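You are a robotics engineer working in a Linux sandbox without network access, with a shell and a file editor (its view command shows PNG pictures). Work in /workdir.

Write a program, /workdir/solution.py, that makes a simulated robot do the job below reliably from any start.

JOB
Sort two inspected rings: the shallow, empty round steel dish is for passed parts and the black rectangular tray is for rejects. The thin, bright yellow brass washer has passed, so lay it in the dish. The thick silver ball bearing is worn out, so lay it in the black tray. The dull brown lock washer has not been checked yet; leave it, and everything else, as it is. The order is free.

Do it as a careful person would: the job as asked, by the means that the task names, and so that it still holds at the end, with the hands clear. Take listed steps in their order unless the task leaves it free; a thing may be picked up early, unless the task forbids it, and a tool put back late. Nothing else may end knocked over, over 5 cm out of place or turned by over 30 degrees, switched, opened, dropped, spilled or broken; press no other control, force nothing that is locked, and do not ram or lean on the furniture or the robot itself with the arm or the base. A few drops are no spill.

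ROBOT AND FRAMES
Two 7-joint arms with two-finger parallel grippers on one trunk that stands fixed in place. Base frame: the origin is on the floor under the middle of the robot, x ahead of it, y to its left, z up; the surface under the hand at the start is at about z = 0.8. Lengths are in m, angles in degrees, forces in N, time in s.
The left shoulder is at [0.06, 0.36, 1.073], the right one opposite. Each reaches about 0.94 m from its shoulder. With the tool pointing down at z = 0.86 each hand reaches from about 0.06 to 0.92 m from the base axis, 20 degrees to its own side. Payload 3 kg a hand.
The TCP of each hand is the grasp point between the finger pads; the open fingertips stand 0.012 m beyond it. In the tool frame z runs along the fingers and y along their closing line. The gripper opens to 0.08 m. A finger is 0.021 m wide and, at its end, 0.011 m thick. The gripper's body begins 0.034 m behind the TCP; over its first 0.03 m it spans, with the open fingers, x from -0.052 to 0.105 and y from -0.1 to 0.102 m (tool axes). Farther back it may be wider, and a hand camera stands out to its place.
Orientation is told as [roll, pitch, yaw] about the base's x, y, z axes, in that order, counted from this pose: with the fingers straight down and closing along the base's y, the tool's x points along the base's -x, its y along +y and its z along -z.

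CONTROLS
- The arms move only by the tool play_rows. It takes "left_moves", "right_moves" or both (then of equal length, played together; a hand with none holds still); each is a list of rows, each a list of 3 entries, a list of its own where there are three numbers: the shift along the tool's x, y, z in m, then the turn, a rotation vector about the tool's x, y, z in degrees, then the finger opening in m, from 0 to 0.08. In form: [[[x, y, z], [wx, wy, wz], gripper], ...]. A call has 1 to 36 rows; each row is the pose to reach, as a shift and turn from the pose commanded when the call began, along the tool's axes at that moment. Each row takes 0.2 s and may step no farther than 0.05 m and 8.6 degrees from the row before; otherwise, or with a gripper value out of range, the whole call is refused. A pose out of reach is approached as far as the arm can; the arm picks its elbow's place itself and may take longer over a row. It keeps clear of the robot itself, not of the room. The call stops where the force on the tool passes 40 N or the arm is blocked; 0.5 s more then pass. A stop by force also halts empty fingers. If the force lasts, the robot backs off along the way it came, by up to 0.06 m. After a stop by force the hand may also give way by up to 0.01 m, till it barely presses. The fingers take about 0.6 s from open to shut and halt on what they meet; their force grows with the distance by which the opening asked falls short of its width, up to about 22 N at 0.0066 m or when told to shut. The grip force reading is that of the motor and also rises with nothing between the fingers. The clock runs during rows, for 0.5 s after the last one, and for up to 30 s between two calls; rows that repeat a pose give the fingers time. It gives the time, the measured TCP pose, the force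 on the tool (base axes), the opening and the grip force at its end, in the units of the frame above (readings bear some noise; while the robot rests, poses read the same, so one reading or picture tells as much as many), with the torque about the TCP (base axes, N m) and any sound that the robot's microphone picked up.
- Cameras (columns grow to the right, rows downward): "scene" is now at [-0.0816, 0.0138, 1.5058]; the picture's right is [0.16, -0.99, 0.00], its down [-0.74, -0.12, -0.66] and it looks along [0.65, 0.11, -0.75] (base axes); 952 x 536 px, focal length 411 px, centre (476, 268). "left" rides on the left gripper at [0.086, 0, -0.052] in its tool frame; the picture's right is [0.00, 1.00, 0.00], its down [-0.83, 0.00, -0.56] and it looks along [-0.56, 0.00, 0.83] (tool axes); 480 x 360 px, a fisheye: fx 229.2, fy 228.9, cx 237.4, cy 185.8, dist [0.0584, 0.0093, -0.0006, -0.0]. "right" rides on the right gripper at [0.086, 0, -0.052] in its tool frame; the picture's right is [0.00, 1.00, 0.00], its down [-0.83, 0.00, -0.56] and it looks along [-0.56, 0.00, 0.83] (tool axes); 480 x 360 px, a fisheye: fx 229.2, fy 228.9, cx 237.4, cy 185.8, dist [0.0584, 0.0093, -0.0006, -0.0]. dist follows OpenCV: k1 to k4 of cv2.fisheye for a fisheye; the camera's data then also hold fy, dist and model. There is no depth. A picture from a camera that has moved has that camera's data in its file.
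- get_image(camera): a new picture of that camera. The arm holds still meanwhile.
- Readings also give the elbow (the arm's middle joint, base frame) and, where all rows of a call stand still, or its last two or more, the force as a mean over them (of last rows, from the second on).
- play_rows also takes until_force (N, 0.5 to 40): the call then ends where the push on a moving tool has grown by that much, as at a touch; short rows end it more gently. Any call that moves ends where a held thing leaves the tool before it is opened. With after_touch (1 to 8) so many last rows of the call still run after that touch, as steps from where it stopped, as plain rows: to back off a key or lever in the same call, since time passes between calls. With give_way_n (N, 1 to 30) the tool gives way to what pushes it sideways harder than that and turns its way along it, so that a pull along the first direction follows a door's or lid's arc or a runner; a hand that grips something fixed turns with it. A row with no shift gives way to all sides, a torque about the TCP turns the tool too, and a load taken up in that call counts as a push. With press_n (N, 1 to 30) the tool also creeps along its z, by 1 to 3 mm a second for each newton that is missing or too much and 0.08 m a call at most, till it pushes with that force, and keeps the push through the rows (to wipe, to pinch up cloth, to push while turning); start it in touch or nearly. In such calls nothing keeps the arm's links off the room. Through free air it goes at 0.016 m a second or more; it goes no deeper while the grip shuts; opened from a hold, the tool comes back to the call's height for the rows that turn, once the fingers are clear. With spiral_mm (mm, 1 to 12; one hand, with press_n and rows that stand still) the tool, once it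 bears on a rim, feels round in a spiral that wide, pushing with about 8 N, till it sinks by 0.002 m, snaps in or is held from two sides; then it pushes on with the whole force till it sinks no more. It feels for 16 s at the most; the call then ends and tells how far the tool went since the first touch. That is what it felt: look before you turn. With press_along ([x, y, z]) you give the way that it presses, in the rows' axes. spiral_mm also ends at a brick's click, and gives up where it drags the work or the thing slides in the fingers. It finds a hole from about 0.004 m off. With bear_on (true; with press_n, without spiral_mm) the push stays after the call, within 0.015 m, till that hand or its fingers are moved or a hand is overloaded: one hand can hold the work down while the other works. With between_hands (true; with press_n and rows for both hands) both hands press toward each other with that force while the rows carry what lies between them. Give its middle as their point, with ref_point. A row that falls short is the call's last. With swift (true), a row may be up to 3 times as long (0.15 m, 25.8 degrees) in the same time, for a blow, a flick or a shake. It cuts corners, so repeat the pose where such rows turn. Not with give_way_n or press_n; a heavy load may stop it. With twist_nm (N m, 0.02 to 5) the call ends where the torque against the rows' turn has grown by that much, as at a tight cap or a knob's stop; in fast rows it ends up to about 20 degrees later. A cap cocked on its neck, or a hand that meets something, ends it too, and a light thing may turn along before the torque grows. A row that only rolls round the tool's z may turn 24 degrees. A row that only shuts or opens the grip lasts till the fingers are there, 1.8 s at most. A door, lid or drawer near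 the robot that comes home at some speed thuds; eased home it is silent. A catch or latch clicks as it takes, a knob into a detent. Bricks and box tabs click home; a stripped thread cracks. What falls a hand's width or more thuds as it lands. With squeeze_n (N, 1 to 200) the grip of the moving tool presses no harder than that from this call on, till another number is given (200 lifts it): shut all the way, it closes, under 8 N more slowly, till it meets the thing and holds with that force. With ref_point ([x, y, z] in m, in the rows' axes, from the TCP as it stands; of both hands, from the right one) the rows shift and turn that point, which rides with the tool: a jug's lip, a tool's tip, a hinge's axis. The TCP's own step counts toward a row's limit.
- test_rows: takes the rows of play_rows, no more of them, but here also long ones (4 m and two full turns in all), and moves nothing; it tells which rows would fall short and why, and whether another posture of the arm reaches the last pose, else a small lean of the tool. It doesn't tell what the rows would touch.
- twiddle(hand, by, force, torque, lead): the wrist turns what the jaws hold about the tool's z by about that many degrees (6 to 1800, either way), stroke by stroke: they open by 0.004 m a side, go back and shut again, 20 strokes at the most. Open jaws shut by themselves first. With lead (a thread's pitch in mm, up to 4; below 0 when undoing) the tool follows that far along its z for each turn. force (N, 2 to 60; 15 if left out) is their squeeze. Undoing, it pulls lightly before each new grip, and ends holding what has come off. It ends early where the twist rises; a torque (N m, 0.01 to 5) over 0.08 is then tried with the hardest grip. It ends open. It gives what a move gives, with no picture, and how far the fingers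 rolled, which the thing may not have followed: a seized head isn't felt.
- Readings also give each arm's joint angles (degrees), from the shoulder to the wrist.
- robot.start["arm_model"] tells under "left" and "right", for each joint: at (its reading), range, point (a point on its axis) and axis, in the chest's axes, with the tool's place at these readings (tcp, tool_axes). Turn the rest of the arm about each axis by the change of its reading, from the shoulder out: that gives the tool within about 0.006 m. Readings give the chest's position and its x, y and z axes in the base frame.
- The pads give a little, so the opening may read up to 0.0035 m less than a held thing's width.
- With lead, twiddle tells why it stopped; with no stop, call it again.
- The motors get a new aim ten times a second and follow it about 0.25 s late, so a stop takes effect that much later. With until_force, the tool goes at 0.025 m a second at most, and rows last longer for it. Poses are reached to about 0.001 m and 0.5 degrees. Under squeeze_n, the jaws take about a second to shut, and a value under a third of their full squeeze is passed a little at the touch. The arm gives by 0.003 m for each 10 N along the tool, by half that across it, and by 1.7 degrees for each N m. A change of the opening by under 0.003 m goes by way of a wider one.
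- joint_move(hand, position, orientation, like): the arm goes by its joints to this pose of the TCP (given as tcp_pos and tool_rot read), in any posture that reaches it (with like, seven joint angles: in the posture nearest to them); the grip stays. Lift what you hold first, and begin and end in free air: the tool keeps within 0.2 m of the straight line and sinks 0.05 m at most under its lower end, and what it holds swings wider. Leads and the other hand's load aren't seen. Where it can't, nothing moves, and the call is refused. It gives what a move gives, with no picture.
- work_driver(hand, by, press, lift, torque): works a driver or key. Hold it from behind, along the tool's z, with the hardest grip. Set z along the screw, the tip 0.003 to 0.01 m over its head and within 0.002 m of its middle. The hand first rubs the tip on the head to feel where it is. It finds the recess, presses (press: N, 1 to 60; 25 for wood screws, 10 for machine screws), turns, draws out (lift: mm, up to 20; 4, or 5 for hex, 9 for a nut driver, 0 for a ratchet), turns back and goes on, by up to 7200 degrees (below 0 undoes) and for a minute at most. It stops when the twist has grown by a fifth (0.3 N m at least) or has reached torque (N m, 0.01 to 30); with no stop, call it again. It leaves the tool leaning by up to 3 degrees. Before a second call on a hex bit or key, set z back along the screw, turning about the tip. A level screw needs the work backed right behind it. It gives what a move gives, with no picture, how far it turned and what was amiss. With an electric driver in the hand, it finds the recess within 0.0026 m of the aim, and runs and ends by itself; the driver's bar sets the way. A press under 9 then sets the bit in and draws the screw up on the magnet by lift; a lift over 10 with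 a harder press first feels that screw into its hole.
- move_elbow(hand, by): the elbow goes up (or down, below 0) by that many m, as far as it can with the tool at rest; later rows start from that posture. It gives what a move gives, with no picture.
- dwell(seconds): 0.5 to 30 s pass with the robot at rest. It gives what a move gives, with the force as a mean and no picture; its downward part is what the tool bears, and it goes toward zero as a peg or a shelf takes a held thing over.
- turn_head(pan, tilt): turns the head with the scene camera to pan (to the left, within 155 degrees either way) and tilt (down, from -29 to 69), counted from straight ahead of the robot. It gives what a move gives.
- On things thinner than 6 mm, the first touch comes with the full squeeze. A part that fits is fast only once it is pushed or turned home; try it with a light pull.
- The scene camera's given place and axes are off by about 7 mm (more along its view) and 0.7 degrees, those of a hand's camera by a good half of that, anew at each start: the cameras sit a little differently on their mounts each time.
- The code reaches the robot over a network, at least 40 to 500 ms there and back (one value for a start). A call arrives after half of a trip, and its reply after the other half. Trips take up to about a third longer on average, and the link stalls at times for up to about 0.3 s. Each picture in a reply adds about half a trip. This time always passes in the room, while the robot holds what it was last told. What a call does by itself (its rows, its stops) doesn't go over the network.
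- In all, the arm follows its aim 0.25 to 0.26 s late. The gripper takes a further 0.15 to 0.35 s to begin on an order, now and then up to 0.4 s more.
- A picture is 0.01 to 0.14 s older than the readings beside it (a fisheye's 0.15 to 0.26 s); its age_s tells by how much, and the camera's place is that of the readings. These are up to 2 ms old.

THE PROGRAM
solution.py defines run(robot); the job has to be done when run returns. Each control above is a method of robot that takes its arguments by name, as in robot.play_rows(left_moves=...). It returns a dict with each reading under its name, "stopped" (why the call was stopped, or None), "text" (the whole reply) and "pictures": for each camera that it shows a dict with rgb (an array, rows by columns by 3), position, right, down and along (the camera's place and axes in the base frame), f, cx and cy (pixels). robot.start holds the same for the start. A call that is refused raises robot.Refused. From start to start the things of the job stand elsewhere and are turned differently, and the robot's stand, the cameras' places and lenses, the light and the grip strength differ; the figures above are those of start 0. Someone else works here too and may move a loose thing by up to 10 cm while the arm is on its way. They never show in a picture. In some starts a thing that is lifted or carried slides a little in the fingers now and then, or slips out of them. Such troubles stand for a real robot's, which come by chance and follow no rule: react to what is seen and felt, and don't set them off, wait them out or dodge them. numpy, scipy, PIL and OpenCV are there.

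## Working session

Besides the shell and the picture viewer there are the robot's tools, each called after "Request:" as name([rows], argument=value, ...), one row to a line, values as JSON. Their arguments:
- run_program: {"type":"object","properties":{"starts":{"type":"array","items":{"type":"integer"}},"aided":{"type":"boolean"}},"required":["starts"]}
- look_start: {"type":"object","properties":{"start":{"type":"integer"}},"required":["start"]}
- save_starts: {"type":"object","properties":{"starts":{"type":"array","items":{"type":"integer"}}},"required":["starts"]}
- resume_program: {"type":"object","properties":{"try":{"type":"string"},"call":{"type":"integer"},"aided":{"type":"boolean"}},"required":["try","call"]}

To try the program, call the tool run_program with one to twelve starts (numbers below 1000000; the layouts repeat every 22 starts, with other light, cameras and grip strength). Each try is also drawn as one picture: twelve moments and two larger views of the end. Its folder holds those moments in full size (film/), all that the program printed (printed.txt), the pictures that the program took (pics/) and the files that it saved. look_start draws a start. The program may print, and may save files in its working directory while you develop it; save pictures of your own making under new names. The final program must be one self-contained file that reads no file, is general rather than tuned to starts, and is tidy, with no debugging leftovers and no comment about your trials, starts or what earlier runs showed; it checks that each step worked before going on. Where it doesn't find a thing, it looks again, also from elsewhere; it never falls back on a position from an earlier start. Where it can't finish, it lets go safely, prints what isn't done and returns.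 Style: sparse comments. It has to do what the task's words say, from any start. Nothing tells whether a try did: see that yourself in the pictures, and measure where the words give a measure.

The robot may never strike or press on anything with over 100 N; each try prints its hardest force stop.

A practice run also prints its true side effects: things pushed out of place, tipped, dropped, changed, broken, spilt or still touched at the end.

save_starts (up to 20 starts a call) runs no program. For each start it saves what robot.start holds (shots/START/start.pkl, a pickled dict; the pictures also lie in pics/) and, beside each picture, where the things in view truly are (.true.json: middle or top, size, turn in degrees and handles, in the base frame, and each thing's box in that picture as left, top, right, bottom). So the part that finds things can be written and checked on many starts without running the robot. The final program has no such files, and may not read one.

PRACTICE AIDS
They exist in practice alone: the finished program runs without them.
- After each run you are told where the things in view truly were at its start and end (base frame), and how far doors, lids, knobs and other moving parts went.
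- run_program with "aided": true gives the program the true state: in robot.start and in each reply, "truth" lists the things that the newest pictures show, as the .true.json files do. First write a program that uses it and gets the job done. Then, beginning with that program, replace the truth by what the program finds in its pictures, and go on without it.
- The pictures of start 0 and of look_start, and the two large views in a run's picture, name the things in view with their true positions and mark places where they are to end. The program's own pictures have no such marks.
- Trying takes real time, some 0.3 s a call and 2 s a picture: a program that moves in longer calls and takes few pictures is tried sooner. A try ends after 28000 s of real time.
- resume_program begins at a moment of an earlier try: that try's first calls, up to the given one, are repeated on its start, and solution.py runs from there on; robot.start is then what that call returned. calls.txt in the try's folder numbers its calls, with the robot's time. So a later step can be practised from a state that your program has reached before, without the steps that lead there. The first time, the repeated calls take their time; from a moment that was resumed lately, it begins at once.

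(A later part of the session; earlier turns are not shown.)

```bash
cd /workdir && wc -l dev/main.py && sed -n 1,420p dev/main.py
```

```text
1178 dev/main.py
"""Lays the brass washer in the steel dish and the ball bearing in the black tray.

A pose is [x, y, z, yaw, lean_x, lean_y]: the lean tells, in degrees, where the fingers point off the vertical.
"""
from collections import namedtuple
from contextlib import contextmanager, suppress
from itertools import product

import cv2
import numpy as np
from scipy import ndimage
from scipy.spatial import cKDTree
from scipy.spatial.transform import Rotation

TABLE = 0.8
FLOOR = TABLE + 0.004
BENCH = (0.14, 1.04, -0.62, 0.62)
WITHIN_REACH = (0.14, 0.95, -0.52, 0.52)
DISH_RIM, DISH_RADIUS, DISH_FLOOR_RADIUS = TABLE + 0.036, 0.075, 0.068
TRAY_RIM, TRAY_HALF, TRAY_LIP, TRAY_CORNER = TABLE + 0.05, np.array([0.183, 0.134]), 0.013, 0.035
BASIN_RIM, BASIN_RADIUS = TABLE + 0.09, 0.121
CARTON_TOP = TABLE + 0.22

CLOSE, CARRY, HOVER, HIGH = TABLE + 0.042, TABLE + 0.09, TABLE + 0.12, TABLE + 0.29
TIP, PAD = 0.012, 0.0105
STRETCH = (0.25, 0.703)
DOWN = np.diag([-1.0, 1.0, -1.0])
HAND_BOXES = np.array([
    [[-0.026, -0.103, -0.15], [0.026, 0.103, -0.034]],
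    [[0.0, -0.02, -0.1], [0.108, 0.02, -0.045]],
    [[-0.055, -0.02, -0.1], [0.0, 0.02, -0.045]],
    [[-0.05, -0.05, -0.3], [0.05, 0.05, -0.1]],
])

# Stops of the left hand as (x, y, yaw); the right hand mirrors them.
SURVEYS = (
    ((0.6, 0.17, 0), (0.34, 0.17, 0)),
    ((0.7, 0.2, 0), (0.5, 0.2, -30), (0.42, 0.4, 0)),
    ((0.62, 0.42, 0), (0.52, 0.15, 0), (0.36, 0.25, -35)),
)
PARK = (0.3, 0.6, 30)
ATTEMPTS = 14

Sighting = namedtuple("Sighting", "place level view mount")


class Setback(Exception):
    """A step did not work out."""


class Slip(Setback):
    """The held ring left the fingers."""


def unit(degrees):
    a = np.radians(degrees)
    return np.stack([np.cos(a), np.sin(a)], -1)


def distance(a, b):
    return np.linalg.norm(np.asarray(a)[..., :2] - np.asarray(b)[..., :2], axis=-1)


def raised(xy, z):
    xy = np.asarray(xy, float)[..., :2]
    return np.concatenate([xy, np.full(xy.shape[:-1] + (1,), z)], -1)


def around(xy, half):
    return xy[0] - half, xy[0] + half, xy[1] - half, xy[1] + half


def widened(area, margin):
    return area[0] - margin, area[1] + margin, area[2] - margin, area[3] + margin


def grid(area, step):
    x, y = np.arange(area[0], area[1], step), np.arange(area[2], area[3], step)
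    return np.stack(np.meshgrid(x, y, indexing="ij"), -1)


def blur(image, sigma):
    return cv2.GaussianBlur(image, (0, 0), sigma)


def log_grey(rgb):
    return np.log(np.maximum(rgb.mean(-1), 0) + 15)


# ---------------------------------------------------------------- pictures


class View:
    """A picture that can be sampled at places of the base frame."""

    def __init__(self, picture, arm=None):
        self.camera, self.arm = picture, arm
        self.axes = np.array([picture["right"], picture["down"], picture["along"]], float)
        self.rgb = np.asarray(picture["rgb"], np.float32)
        self.usable = np.ones(self.rgb.shape[:2], np.uint8)
        if arm is not None:
            self.pose = arm.pose.copy()
            self.hide_gripper(arm.width)

    @property
    def origin(self):
        given = np.array(self.camera["position"], float)
        return given if self.arm is None else given + self.arm.mount @ self.axes

    def hide_gripper(self, width):
        rows, cols = np.indices(self.usable.shape)
        self.usable[np.hypot(cols - self.camera["cx"], rows - self.camera["cy"]) > 1.12 * self.camera["f"]] = 0
        finger = [(-0.003, 0.015), (0.014, 0.015), (0.031, -0.024), (0.031, -0.034), (0.008, -0.034), (-0.003, -0.01)]
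        shapes = [[(x, side * (width / 2 + y), z) for x in (-0.013, 0.013) for y, z in finger] for side in (-1, 1)]
        shapes += [[(0.025, y + dy, z) for dy in (0, 0.02) for z in (-0.029, -0.07)]
                   for y in np.arange(-0.11, 0.1, 0.02)]
        for shape in shapes:
            corners = np.stack(self.project(self.pose[:3] + np.array(shape) @ tool_axes(self.pose).T), -1)
            cv2.fillConvexPoly(self.usable, cv2.convexHull(corners.astype(np.int32)), 0)

    def project(self, points):
        c = self.camera
        x, y, z = np.moveaxis((points - self.origin) @ self.axes.T, -1, 0)
        if c.get("dist") is None:
            scale = 1 / np.maximum(z, 1e-3)
        else:
            r = np.hypot(x, y) + 1e-9
            angle = np.arctan2(r, z)
            scale = angle * np.polyval([*c["dist"][::-1], 1], angle ** 2) / r
        u, v = c["cx"] + c["f"] * x * scale, c["cy"] + c.get("fy", c["f"]) * y * scale
        return u.astype(np.float32), v.astype(np.float32)

    def sample(self, places, z, image=None):
        """Picture values at a 2-d array of places on the level z, and which of them are in sight."""
        u, v = self.project(raised(places, z))
        values = cv2.remap(self.rgb if image is None else image, u, v, cv2.INTER_CUBIC, borderMode=cv2.BORDER_REPLICATE)
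        return values, cv2.remap(self.usable, u, v, cv2.INTER_NEAREST) > 0

    def pixel(self, places):
        """How large a pixel is on the bench."""
        ray = raised(places, TABLE) - self.origin
        length = np.linalg.norm(ray, axis=-1)
        return length / self.camera["f"] * np.sqrt(length / np.abs(ray[..., 2]))

    def slopes(self, places, z):
        rgb, seen = self.sample(places, z)
        gx, gy = np.gradient(blur(log_grey(rgb), 0.7))
        return gx + 1j * gy, ndimage.binary_erosion(seen, np.ones((3, 3)), border_value=1)


# ---------------------------------------------------------------- rings

RADII = np.arange(0, 0.02, 0.0005)
SPOKES = unit(np.arange(0, 360, 15))
HEADINGS = np.arange(0, 180, 15)


def band(radius, inner, outer, soft):
    return (np.tanh((radius - inner) / soft) - np.tanh((radius - outer) / soft)) / 2


def kernel_radii(size):
    return np.hypot(*(np.indices((2 * size + 1,) * 2) - size)) * 0.001


def ring_contrast(image, ring, outside):
    a, b = (band(kernel_radii(18), *limits, 0.0007) for limits in (ring, outside))
    return cv2.filter2D(image, -1, (a / a.sum() - b / b.sum()).astype(np.float32))


def likeness(spokes, model, noise):
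    """Mean correlation of the spokes' profiles with a model profile."""
    model = model - model.mean()
    p = spokes - spokes.mean(-1, keepdims=True)
    return ((p * model).mean(-1) / model.std() / np.sqrt((p * p).mean(-1) + noise ** 2)).mean(-1)


class Ring:
    """Finds a ring of known size: a filter proposes places, and spokes round each of them rate it."""

    def rate_at(self, view, image, places, z, scale):
        points = places[:, None, None] + SPOKES[:, None] * RADII[:, None] * scale
        values, seen = view.sample(points.reshape(-1, len(RADII), 2), z, image)
        values, seen = values.reshape(points.shape[:3]), seen.reshape(points.shape[:3])
        in_sight = seen[..., RADII <= self.radius].all(-1).mean(-1) > 0.7
        return self.rate(values, max(view.pixel(places[0]) * 0.8, 0.0008)) * in_sight

    def find(self, view, area, level=TABLE, count=5):
        """The best (score, place) pairs in the area."""
        z, image = level + self.thickness, self.channel(view.rgb)
        places = grid(widened(area, 0.018), 0.001)
        flat, seen = view.sample(places, z, image)
        inner = np.s_[18:-18, 18:-18]
        proposal, places = (self.propose(flat) * seen)[inner], places[inner]
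        peaks = (proposal == ndimage.maximum_filter(proposal, 11)) & (proposal > 0)
        steps = grid((-2, 3, -2, 3), 1).reshape(-1, 2)
        slack = min(0.004 / (view.origin[2] - z), 0.05)
        found = []
        for place in places[peaks][np.argsort(-proposal[peaks])[:3 * count]]:
            for step, scales in ((0.001, [1]), (0.0004, [1 - slack, 1, 1 + slack] if slack > 0.02 else [1])):
                near = place + steps * step
                scores = np.max([self.rate_at(view, image, near, z, s) for s in scales], 0)
                place = near[scores.argmax()]
            found.append((scores.max(), place))
        return sorted(found, key=lambda f: -f[0])[:count]

    def rate_upright(self, view, places, level):
        """For each place and heading of its axis, how well edges follow the standing ring, and how much that tells."""
        gy, gx = np.gradient(blur(self.channel(view.rgb), 0.9))
        field = (gx + 1j * gy) ** 2 / (gx ** 2 + gy ** 2 + self.edge ** 2)
        middles = raised(places, level + self.radius)
        energy, seen = view.sample(places, level + self.radius, blur(np.abs(field), 4))
        seen &= view.pixel(places) < 0.0022
        busy = seen & (energy > 0.2)
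        sight = view.origin - middles
        sight /= np.linalg.norm(sight, axis=-1, keepdims=True)
        facing = sight[..., :2] @ unit(HEADINGS).T

        # Picture points are complex numbers here; shifts tells how they move with x, y and z.
        u, v = view.project(middles[busy][:, None] + np.eye(4, 3) * 0.01)
        origins = u[:, 3:] + 1j * v[:, 3:]
        shifts = (u[:, :3] + 1j * v[:, :3] - origins) / 0.01

        def edges(points):
            rows, cols = np.rint([points.imag, points.real]).astype(int)
            return field[rows.clip(0, field.shape[0] - 1), cols.clip(0, field.shape[1] - 1)]

        scale = np.sqrt((np.abs(shifts) ** 2).sum(1, keepdims=True) / 2)
        crowding = np.abs(edges(origins + scale * (self.radius + 0.008) * (SPOKES @ [1, 1j]))).mean(1)
        fits = np.zeros(facing.shape, np.float32)
        for i, heading in enumerate(HEADINGS):
            outward = np.c_[np.outer(SPOKES[:, 0], unit(heading + 90)), SPOKES[:, 1]]
            spokes = shifts @ outward.T
            tangents = np.roll(spokes, len(SPOKES) // 4, 1)
            front = (shifts[:, :2] @ unit(heading) * np.sign(facing[busy, i]))[:, None] * self.thickness / 2
            rims = (self.radius, front, 1), (self.bore, front, 0.7), (self.radius, -front, sight[busy] @ outward.T > 0)
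            total = length = 0
            for radius, face, visible in rims:
                along = -(edges(origins + face + spokes * radius) * tangents.conj() ** 2).real / np.abs(tangents)
                total, length = total + (along * visible).sum(1), length + (np.abs(tangents) * visible).sum(1)
            fits[busy, i] = total / length - 0.8 * crowding
        return fits, (np.abs(facing) + 0.3) * seen[..., None]

    def find_upright(self, views, area, level):
        """Each (score, place, heading of its axis) where the ring seems to stand on its edge, the best first."""
        places = grid(area, 0.002)
        total, weight = 0, 0.3
        for view in views:
            fits, telling = self.rate_upright(view, places, level)
            total = total + ndimage.maximum_filter(fits, (5, 5, 1)) * telling
            weight = weight + telling
        scores = blur((total / weight).astype(np.float32), 1)
        best = scores.max(-1)
        peaks = (best == ndimage.maximum_filter(best, 15)) & (best > self.sure_upright)
        found = zip(best[peaks], places[peaks], HEADINGS[scores[peaks].argmax(-1)])
        return sorted(found, key=lambda f: -f[0])


class BrassWasher(Ring):
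    name, radius, bore, thickness = "brass washer", 0.0095, 0.005, 0.002
    sure, sure_upright, edge = 0.42, 0.22, 0.03

    def channel(self, rgb):
        r, g, b = np.moveaxis(rgb, -1, 0)
        return np.minimum(2 * g - r - b, r - b) / (np.maximum(r, g) * 0.5 + 70)

    def propose(self, image):
        return ring_contrast(image, (0.005, 0.0095), (0.012, 0.017))

    def rate(self, yellow, soft):
        ring = yellow[..., (RADII > 0.0055) & (RADII < 0.009)].mean(-1)
        outside = yellow[..., (RADII > 0.012) & (RADII < 0.016)].mean(-1)
        contrast = np.clip(np.percentile(ring - outside, 25, axis=-1), 0, None)
        return likeness(yellow, band(RADII, 0.005, 0.0095, soft), 0.015) * np.tanh(contrast / 0.15)


class Bearing(Ring):
    name, radius, bore, thickness = "ball bearing", 0.016, 0.0075, 0.009
    sure, sure_upright, edge = 0.45, 0.14, 0.07

    def channel(self, rgb):
        return log_grey(rgb)

    def profile(self, r, soft):
        return band(r, 0.0075, 0.016, soft) + band(r, 0.0075, 0.0098, soft) + band(r, 0.014, 0.016, soft)

    def propose(self, image):
        r = kernel_radii(16)
        weight = (r < 0.0155) / (r + 0.003)
        weight /= weight.sum()
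        model = self.profile(r, 0.0012)
        model -= (model * weight).sum()
        mean, square, match = (cv2.filter2D(a, -1, k.astype(np.float32))
                               for a, k in ((image, weight), (image * image, weight), (image, model * weight)))
        return match / np.sqrt(np.maximum(square - mean * mean, 0) + 0.08 ** 2)

    def rate(self, grey, soft):
        model = self.profile(RADII, soft)
        parts = ((RADII >= a) & (RADII < b) for a, b in ((0, 0.0155), (0.008, 0.0156), (0.0115, 0.0195)))
        hole, seal, edge = (likeness(grey[..., part], model[part], 0.04) for part in parts)
        return np.clip(hole, 0, None) * (seal + np.maximum(edge, 0.5 * seal)) / 2


class LockWasher(Ring):
    name, radius, thickness, sure = "lock washer", 0.011, 0.002, 0.72

    def channel(self, rgb):
        r, _, b = np.moveaxis(rgb, -1, 0)
        return (r - b) / (r * 0.5 + 70)

    def propose(self, image):
        return ring_contrast(image, (0.007, 0.011), (0.013, 0.017))

    def rate(self, brown, soft):
        return likeness(brown, band(RADII, 0.0075, 0.011, soft), 0.015)


WASHER, BEARING, LOCK_WASHER = BrassWasher(), Bearing(), LockWasher()


# ---------------------------------------------------------------- vessels and obstacles


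def edge_field(views, places, z):
    """Edge directions on the level z as doubled angles, averaged over the views that see each place."""
    total = count = 0
    for view in views:
        slope, seen = view.slopes(places, z)
        total = total + slope ** 2 / (np.abs(slope) ** 2 + 0.04 ** 2) * seen
        count = count + seen
    field = total / np.maximum(count, 1)
    return blur(field.real.astype(np.float32), 0.8), blur(field.imag.astype(np.float32), 0.8)


def outline_score(field, points, normals, step):
    """For each place, how well the edges follow an outline centred there."""
    cells = np.round(points / step).astype(int)
    size = np.abs(cells).max()
    score = 0
    for image, weight in zip(field, unit(2 * normals).T):
        kernel = np.zeros((2 * size + 1,) * 2, np.float32)
        np.add.at(kernel, tuple((cells + size).T), weight / len(points))
        score = score + cv2.filter2D(image, -1, kernel, borderType=cv2.BORDER_CONSTANT)
    return score


def best_place(score, places, pad):
    score, places = score[pad:-pad, pad:-pad], places[pad:-pad, pad:-pad]
    best = np.unravel_index(score.argmax(), score.shape)
    return score[best], places[best]


def circle(radius, step=2.0):
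    angles = np.arange(0, 360, step)
    return unit(angles) * radius, angles


def find_round(views, area, circles):
    """Best (score, middle) for a vessel made of level circles (radius, z, weight)."""
    step = 0.002
    pad = int(circles[0][0] / step) + 2
    places = grid(widened(area, pad * step), step)
    score = sum(w * outline_score(edge_field(views, places, z), *circle(r), step) for r, z, w in circles)
    return best_place(score, places, pad)


def walls(points, z, margin):
    """Obstacle points as rows of x, y, z and the clearance that they ask for."""
    return raised(points, z) @ np.eye(3, 4) + [0, 0, 0, margin]


class Dish:
    name, sure, well_inside = "steel dish", 0.22, 0.027

    def __init__(self, middle):
        self.middle = middle

    @classmethod
    def find(cls, views, area, like=None):
        score, middle = find_round(views, area, [(DISH_RADIUS, DISH_RIM - 0.001, 0.7), (DISH_FLOOR_RADIUS, FLOOR, 0.3)])
        return score, cls(middle)

    def depth(self, places):
        """How far inside the rim the places lie."""
        return DISH_RADIUS - distance(places, self.middle)

    def obstacles(self):
        profile = ((DISH_RADIUS, DISH_RIM), (DISH_RADIUS - 0.002, TABLE + 0.024),
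                   (DISH_FLOOR_RADIUS + 0.002, TABLE + 0.01))
        return np.vstack([walls(self.middle + circle(r, 5)[0], z, 0.006) for r, z in profile])

    def spots(self, arm):
        nearer = -unit(arm.bearing_to(self.middle))
        return [(900 * shift, self.middle + nearer * shift) for shift in (0, 0.012, 0.024, 0.034)]


class Tray:
    name, sure, well_inside = "black tray", 0.3, 0.008

    def __init__(self, middle, yaw, contents=np.zeros((0, 2))):
        self.middle, self.yaw, self.contents = middle, yaw, contents
        self.axes = unit(np.array([yaw, yaw + 90]))

    @staticmethod
    def outline(yaw, inset):
        along = np.linspace(-1, 1, 50)
        points, normals = [], []
        for normal, (across, length) in zip(yaw + np.arange(0, 360, 90), (TRAY_HALF, TRAY_HALF[::-1]) * 2):
            out, side, arc = unit(normal), unit(normal + 90), normal + np.arange(0, 90, 10)
            points += [out * (across - inset) + side * (length - TRAY_CORNER) * along[:, None],
                       out * (across - TRAY_CORNER) + side * (length - TRAY_CORNER) + unit(arc) * (TRAY_CORNER - inset)]
            normals += [np.full(len(along), normal), arc]
        return np.vstack(points), np.concatenate(normals)

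    @classmethod
    def find(cls, views, area, like=None):
        step, pad = 0.003, 75
        places = grid(widened(area, pad * step), step)
        field = edge_field(views, places, TRAY_RIM - 0.002)
```

```bash
cd /workdir && sed -n 420,820p dev/main.py
```

```text
        def fit(yaw):
            score = sum(outline_score(field, *cls.outline(yaw, inset), step) for inset in (0, TRAY_LIP)) / 2
            return *best_place(score, places, pad), yaw

        turn = 90 if like is None else 4 if area[1] - area[0] < 0.1 else 32
        coarse = max(map(fit, (0 if like is None else like.yaw) + np.arange(-turn, turn + 1, 4)), key=lambda f: f[0])
        score, middle, yaw = max(map(fit, coarse[2] + np.arange(-2, 3)), key=lambda f: f[0])
        return score, cls(middle, yaw) if like is None else cls(middle, yaw, like.contents)

    def depth(self, places):
        return (TRAY_HALF - np.abs((np.asarray(places)[..., :2] - self.middle) @ self.axes.T)).min(-1) - 0.01

    def obstacles(self):
        profile = ((0, TRAY_RIM), (0.007, TRAY_RIM), (0.014, TRAY_RIM), (0.015, TABLE + 0.03), (0.019, TABLE + 0.01))
        return np.vstack([walls(self.middle + self.outline(self.yaw, inset)[0], z, 0.008) for inset, z in profile])

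    def note_contents(self, views):
        points = find_clutter(views, around(self.middle, 0.22), FLOOR + 0.004)
        self.contents = (points[self.depth(points) > 0.02] - self.middle) @ self.axes.T

    def clutter(self):
        return self.middle + self.contents @ self.axes

    def spots(self, arm):
        places = self.middle + grid((-0.105, 0.106, -0.06, 0.061), 0.015).reshape(-1, 2) @ self.axes
        costs = 1500 * np.clip(0.045 - room_at(places, self.clutter()), 0, None) + 150 * distance(places, self.middle)
        return list(zip(costs, places))


def room_at(places, points):
    return cKDTree(points).query(places)[0] if len(points) else np.ones(len(places))


def find_clutter(views, area, z):
    """Places with edges in every near view of them; glints move with the view and drop out."""
    places = grid(area, 0.002)
    weakest = np.full(places.shape[:2], np.inf)
    for view in views:
        slope, seen = view.slopes(places, z)
        seen &= view.pixel(places) < 0.0028
        weakest[seen] = np.minimum(weakest, ndimage.maximum_filter(np.abs(slope), 5))[seen]
    return places[ndimage.binary_erosion((weakest > 0.06) & np.isfinite(weakest), np.ones((3, 3)))]


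def find_carton(views):
    """Obstacle points round the space that stands on the bench and looks like cardboard from all views."""
    places = grid((0.3, 1.2, -0.8, 0.8), 0.01)
    masks = []
    for view in views:
        r, g, b = np.moveaxis(blur(view.rgb, 1), -1, 0)
        orange = ((r - b > 0.4 * r + 5) & (g - b > 0.15 * r) & (r - g > 0.08 * r)).astype(np.uint8)
        masks.append(cv2.morphologyEx(orange, cv2.MORPH_CLOSE, np.ones((9, 9), np.uint8)).astype(np.float32))
    levels = []
    for z in TABLE + np.arange(0.015, 0.12, 0.02):
        samples = [view.sample(places, z, mask) for view, mask in zip(views, masks)]
        hits = sum((value > 0.5) & seen for value, seen in samples)
        misses = sum((value <= 0.5) & seen for value, seen in samples)
        levels.append((hits >= 2) & (hits >= 3 * misses))
    footprint = ndimage.binary_opening(np.mean(levels, 0) > 0.8, np.ones((3, 3)))
    footprint = ndimage.binary_closing(footprint, np.ones((5, 5)))
    sides = places[footprint & ~ndimage.binary_erosion(footprint)]
    top = walls(places[::2, ::2][footprint[::2, ::2]], CARTON_TOP, 0.02)
    return np.vstack([top] + [walls(sides, z, 0.02) for z in np.linspace(TABLE + 0.03, CARTON_TOP, 7)])


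def find_front_edge(views):
    """The x of the long edge across the near side of the bench."""
    places = grid((WITHIN_REACH[0], 0.5, -0.45, 0.45), 0.003)
    across = edge_field(views, places, TABLE)[0].mean(1)
    return places[across.argmax(), 0, 0] if across.max() > 0.3 else WITHIN_REACH[0]


def find_basin(views):
    rims = [(BASIN_RADIUS - lip, BASIN_RIM, 0.5) for lip in (0, 0.01)]
    score, middle = find_round(views, (0.5, 1.25, -0.6, 0.6), rims)
    if score < 0.28:
        return np.zeros((0, 4))
    profile = ((BASIN_RADIUS, BASIN_RIM), (BASIN_RADIUS - 0.01, TABLE + 0.05), (BASIN_RADIUS - 0.04, BASIN_RIM + 0.025))
    return np.vstack([walls(middle + circle(r, 6)[0], z, 0.015) for r, z in profile])


# ---------------------------------------------------------------- arms


def lean_of(pose):
    return Rotation.from_rotvec([pose[5], -pose[4], 0], degrees=True).as_matrix()


def tool_axes(pose):
    c, s = unit(pose[3])
    return lean_of(pose) @ np.array([[c, -s, 0], [s, c, 0], [0, 0, 1]]) @ DOWN


def at_height(pose, z):
    return np.r_[pose[:2], z, pose[3:]]


def touching(spot, level, yaw, lean, pinch=0.0):
    """The pose whose fingertips touch the level, with their point at tool x = pinch over the spot."""
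    pose = np.r_[0, 0, 0, yaw, lean]
    axes = tool_axes(pose)
    pose[:2] = spot - (axes @ [pinch, 0, TIP])[:2]
    pose[2] = level - TIP * axes[2, 2] + PAD * abs(axes[2, 0]) + 0.025 * abs(axes[2, 1])
    return pose


def finger_boxes(opening):
    half = opening / 2
    boxes = [([-PAD, half, -0.01], [PAD, half + 0.011, TIP]), ([-PAD, half, -0.034], [PAD, half + 0.027, -0.008])]
    return np.array([np.sort(np.array(box) * [1, side, 1], 0) for box in boxes for side in (-1, 1)])


def box_distance(points, low, high):
    """Signed distance of points from a box."""
    over = np.maximum(low - points, points - high)
    return np.linalg.norm(np.maximum(over, 0), axis=-1) + np.minimum(over.max(-1), 0)


class Arm:
    def __init__(self, name, start):
        self.name, self.side = name, 1 if name == "left" else -1
        shoulder = np.array(start["arm_model"][name]["point"][0])
        self.shoulder = np.array(start["chest position"]) + shoulder @ np.array(start["chest axes"])
        self.mount = np.zeros(3)
        self.pose = np.zeros(6)
        self.held = self.taken_at = None
        self.read(start)
        self.opening = min(self.width, 0.08)

    def read(self, reply, yaw_near=None):
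        axes = Rotation.from_euler("xyz", reply[self.name + "_tool_rot"], degrees=True).as_matrix() @ DOWN
        off = np.linalg.norm(axes[:2, 2])
        lean = axes[:2, 2] / max(off, 1e-9) * np.degrees(np.arctan2(off, -axes[2, 2]))
        pose = np.r_[reply[self.name + "_tcp_pos"], 0, lean]
        twist = lean_of(pose).T @ axes @ DOWN
        near = self.pose[3] if yaw_near is None else yaw_near
        pose[3] = near + (np.degrees(np.arctan2(twist[1, 0], twist[0, 0])) - near + 180) % 360 - 180
        self.pose, self.width = pose, reply[self.name + "_width"]
        self.swivel = reply[self.name + "_joint angles"][2]

    def stop(self, x, y, yaw):
        return np.array([x, self.side * y, HIGH, self.side * yaw, 0, 0])

    def bearing_to(self, place):
        dx, dy = place[:2] - self.shoulder[:2]
        return np.degrees(np.arctan2(dy, dx))

    def headings(self, place):
        """(cost, yaw) for the yaws that the wrist allows at a place."""
        return [(0.12 * abs(turn - 15), self.bearing_to(place) - self.side * turn) for turn in range(-90, 181, 15)]

    def wrist(self, pose, axes):
        back = pose[:3] - 0.207 * axes[:, 2]
        out = back - self.shoulder
        out -= axes[:, 2] * (out @ axes[:, 2])
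        return back - 0.088 * out / np.linalg.norm(out)

    def intrusion(self, pose, opening, obstacles, slack=0.0):
        """How far the hand and wrist cut into the obstacles' margins; infinite where the pose is out of reach."""
        axes = tool_axes(pose)
        wrist = self.wrist(pose, axes)
        if not STRETCH[0] - slack < np.linalg.norm(wrist - self.shoulder) < STRETCH[1] + slack:
            return np.inf
        across_the_chest = pose[0] < 0.2 - 0.6 * self.side * pose[1] - slack
        lowest = pose[2] + (HAND_BOXES * axes[2]).min(1).sum(1).min()
        if across_the_chest or lowest < TABLE + 0.015:
            return np.inf
        near = obstacles[distance(obstacles, pose) < 0.33]
        if not len(near):
            return 0.0
        local = (near[:, :3] - pose[:3]) @ axes
        boxes = np.concatenate([HAND_BOXES, finger_boxes(opening)])
        gaps = [box_distance(local, *box) for box in boxes]
        back = np.r_[-unit(self.bearing_to(wrist)), 0.25]
        gaps += [np.linalg.norm(near[:, :3] - wrist - along * back, axis=1) - 0.08 for along in (0, 0.08)]
        return max(0.0, (near[:, 3] - np.min(gaps, 0)).max())

    def calibrate(self, sightings, ring):
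        """Corrects the camera's place on the hand so that all sightings of a resting ring agree; gives its place."""
        rows, values = [np.c_[np.zeros((3, 2)), 0.15 * np.eye(3)]], [np.zeros(3)]
        for place, level, view, mount in sightings:
            ray = raised(place, level + ring.thickness) - view.origin
            effect = view.axes.T[:2] - np.outer(ray[:2] / ray[2], view.axes.T[2])
            rows.append(np.c_[np.eye(2), -effect])
            values.append(place + effect @ (self.mount - mount))
        solution = np.linalg.lstsq(np.vstack(rows), np.concatenate(values), rcond=None)[0]
        self.mount = self.mount + solution[2:]
        return solution[:2]


def row_fractions(count):
    """Progress along a move, row by row, with a soft start and a soft stop."""
    speed = np.r_[0.3, 0.7, np.ones(count - 1), 0.7, 0.35, 0.1]
    return np.r_[np.cumsum(speed) / speed.sum(), 1]


# ---------------------------------------------------------------- the job


class Job:
    def __init__(self, robot):
        self.robot = robot
        self.arms = [Arm(name, robot.start) for name in ("left", "right")]
        self.vessels = {WASHER: None, BEARING: None}
        self.furniture = np.zeros((0, 4))
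        self.workspace = WITHIN_REACH
        self.scenery = np.zeros((0, 2))
        self.views = []
        self.close_views = []
        self.surveys = 0
        self.places = {}
        self.failed = []
        self.pushed = []
        self.active = None

    # ---- moving

    def play(self, paths, **options):
        moves = {}
        for arm, poses in paths.items():
            axes = tool_axes(arm.pose)
            moves[arm.name + "_moves"] = [
                [(axes.T @ (pose[:3] - arm.pose[:3])).tolist(),
                 Rotation.from_matrix(axes.T @ tool_axes(pose)).as_rotvec(degrees=True).tolist(), float(arm.opening)]
                for pose in poses]
        try:
            reply = self.robot.play_rows(**moves, **options)
        except self.robot.Refused as refusal:
            raise Setback(f"a move was refused: {refusal}")
        for arm in self.arms:
            arm.read(reply, (arm.pose[3] + paths[arm][-1][3]) / 2 if arm in paths else None)
        for arm in self.arms:
            if arm.held and arm.width < 1.2 * arm.held.radius:
                ring, arm.held = arm.held, None
                self.places[ring] = arm.pose[:2]
                raise Slip(f"the {ring.name} slipped out of the fingers")
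        return reply["stopped"] or ""

    def move(self, goals, step=0.035, retrace=True):
        """Moves the arms in straight lines; where they get stuck, they go back the way they came."""
        starts, stalls = {arm: arm.pose for arm in goals}, 0
        while stalls < 2:
            ways = {arm: goal - arm.pose for arm, goal in goals.items()}
            count = max(max(np.linalg.norm(way[:3]) / step, (abs(way[3]) + np.linalg.norm(way[4:])) / 7)
                        for way in ways.values())
            share = min(1.0, 22 / max(count, 1))
            fractions = share * row_fractions(max(1, int(np.ceil(count * share))))
            aims = {arm: arm.pose + np.outer(fractions, way) for arm, way in ways.items()}
            stopped = self.play(aims)
            if "force" in stopped or "blocked" in stopped:
                raise Setback("the arm met something on its way")
            errors = np.abs([aims[arm][-1] - arm.pose for arm in goals])
            if errors[:, :3].max() > 0.006 or errors[:, 3:].max() > 3:
                stalls += 1
            elif share == 1:
                return
        if retrace:
            self.move({arm: at_height(pose, max(pose[2], arm.pose[2])) for arm, pose in starts.items()}, step, False)
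        raise Setback("the arm fell short of a pose")

    def lower(self, arm, z, step, force):
        """Goes straight down to z; gives the reason for the stop if it touched something on the way."""
        while arm.pose[2] > z + 0.001:
            heights = np.maximum(arm.pose[2] - step * np.arange(1, 37), z)
            heights = heights[:np.argmin(heights) + 1]
            stopped = self.play({arm: [at_height(arm.pose, h) for h in heights]}, until_force=force)
            if stopped:
                return stopped
            if arm.pose[2] > heights[-1] + 0.004:
                raise Setback("the arm fell short of a pose")
            if heights[-1] <= z:
                break
        return ""

    def touch_down(self, arm, z):
        """Creeps onto a surface near the height z. A hard stop may leave the hand off it, so it then feels again."""
        for _ in range(3):
            stopped = self.lower(arm, z - 0.008, 0.0004, 3)
            if "limit" not in stopped:
                break
        return stopped

    def set_fingers(self, arm, opening, **options):
        arm.opening = opening
        self.play({arm: [arm.pose] * 4}, **options)

    def rise(self, arm, z):
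        if arm.pose[2] < z - 0.005:
            self.move({arm: at_height(arm.pose, z)}, 0.02)

    def raise_elbow(self, arm):
        """An elbow that is left to wander aside ends up running a shoulder joint into its stop."""
        if abs(arm.swivel) > 33:
            with suppress(self.robot.Refused):
                arm.read(self.robot.move_elbow(hand=arm.name, by=0.3))

    def obstacles(self):
        return np.vstack([self.furniture] + [v.obstacles() for v in self.vessels.values() if v])

    def travel(self, arm, goal):
        """Goes to a pose above the rims by the first route that is clear."""
        self.rise(arm, CARRY if goal[2] < HOVER or arm.held else HOVER)
        self.raise_elbow(arm)
        start, obstacles = arm.pose, self.obstacles()
        way = goal - start
        aside = np.r_[-way[1], way[0], 0, 0, 0, 0] / max(distance(start, goal), 1e-6)

        def above(pose):
            reach = distance(pose, arm.shoulder)
            return np.r_[pose[:2] - unit(arm.bearing_to(pose)) * max(reach - 0.72, 0), HIGH, pose[3:]]

        routes = [[goal]] + [[start + way / 2 + aside * shift, goal] for shift in (0.07, -0.07, 0.15, -0.15)]
        routes += [[above(start), goal], [above(goal), goal], [above(start), above(goal), goal]]

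        def intrusion(route):
            poses = [a + (b - a) * f for a, b in zip([start] + route, route) for f in np.linspace(0.1, 1, 10)]
            return round(max(arm.intrusion(pose, arm.width, obstacles, 0.01) for pose in poses), 3)

        route = next((r for r in routes if intrusion(r) == 0), None) or min(routes[::-1], key=intrusion)
        for pose in route:
            self.move({arm: pose}, 0.022 if arm.held else 0.035)

    def use(self, arm):
        """Makes room for this arm by parking the other; parks both if there is none."""
        if self.active not in (None, arm):
            self.travel(self.active, self.active.stop(*PARK))
        self.active = arm

    @contextmanager
    def trying(self, arm, pose):
        """Notes a pose that leads to a setback, so that the next try prefers another."""
        try:
            yield
        except Setback as setback:
            if not isinstance(setback, Slip):
                self.failed.append((arm, pose))
            raise

    def choose(self, arm, options, opening, small=(), clutter=(), limit=0.012):
        """The cheapest (cost, pose) among the options, counting tight clearances and earlier failures."""
        obstacles = np.vstack([self.obstacles(), *small])
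        best = (np.inf, None)
        for cost, pose in sorted(options, key=lambda option: option[0]):
            if cost >= best[0]:
                break
            cost += 60 * sum(a is arm and np.linalg.norm(p[:3] - pose[:3]) < 0.03 and abs(p[3] - pose[3]) < 25
                             for a, p in self.failed)
            if len(clutter):
                local = (clutter - pose[:2]) @ unit(pose[3] + np.array([0, 90])).T
                half = np.array([PAD, opening / 2 + 0.011])
                cost += 3000 * np.clip(0.008 - box_distance(local, -half, half).min(), 0, 0.014)
            if cost < best[0]:
                intrusion = arm.intrusion(pose, opening, obstacles)
                if intrusion <= limit and cost + 25000 * intrusion < best[0]:
                    best = (cost + 25000 * intrusion, pose)
        return best

    # ---- looking

    def look(self, arm):
        return View(self.robot.get_image(camera=arm.name)["pictures"][arm.name], arm)

    def survey(self):
        """Looks the bench over with all cameras, each time from other places."""
        self.use(None)
        self.move({arm: at_height(arm.pose, max(arm.pose[2], HIGH)) for arm in self.arms})
        views = []
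        for arm in self.arms:
            self.raise_elbow(arm)
            arm.opening = 0.08
        for stop in SURVEYS[self.surveys % len(SURVEYS)]:
            self.move({arm: arm.stop(*stop) for arm in self.arms})
            views += [self.look(arm) for arm in self.arms]
        self.move({arm: arm.stop(*PARK) for arm in self.arms})
        if not self.surveys:
            self.workspace = (find_front_edge(views) - 0.005, *WITHIN_REACH[1:])
            self.scenery = find_clutter(views, self.workspace, FLOOR)
        self.surveys += 1
        self.robot.turn_head(pan=0, tilt=45)
        self.views = views + [View(self.robot.get_image(camera="scene")["pictures"]["scene"])]
        self.furniture = np.vstack([find_carton(self.views), find_basin(views)])
        for ring, kind in ((WASHER, Dish), (BEARING, Tray)):
            score, vessel = kind.find(views, BENCH)
            if score > kind.sure:
                self.vessels[ring] = vessel
                if kind is Tray:
                    vessel.note_contents(views)

    def level(self, place):
        return FLOOR if any(v and v.depth(place) > 0 for v in self.vessels.values()) else TABLE

    def leads(self, ring):
        """Places where the last survey suggests the ring, the likeliest first."""
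        leads = []
        for view in self.views:
            for score, place in ring.find(view, self.workspace):
                weight = max(score - 0.2, 0) * (1 if view.arm else 0.5)
                same = [lead for lead in leads if distance(lead[1], place) < (0.015 if view.arm else 0.035)]
                if same:
                    max(same, key=lambda lead: lead[0])[0] += weight
```

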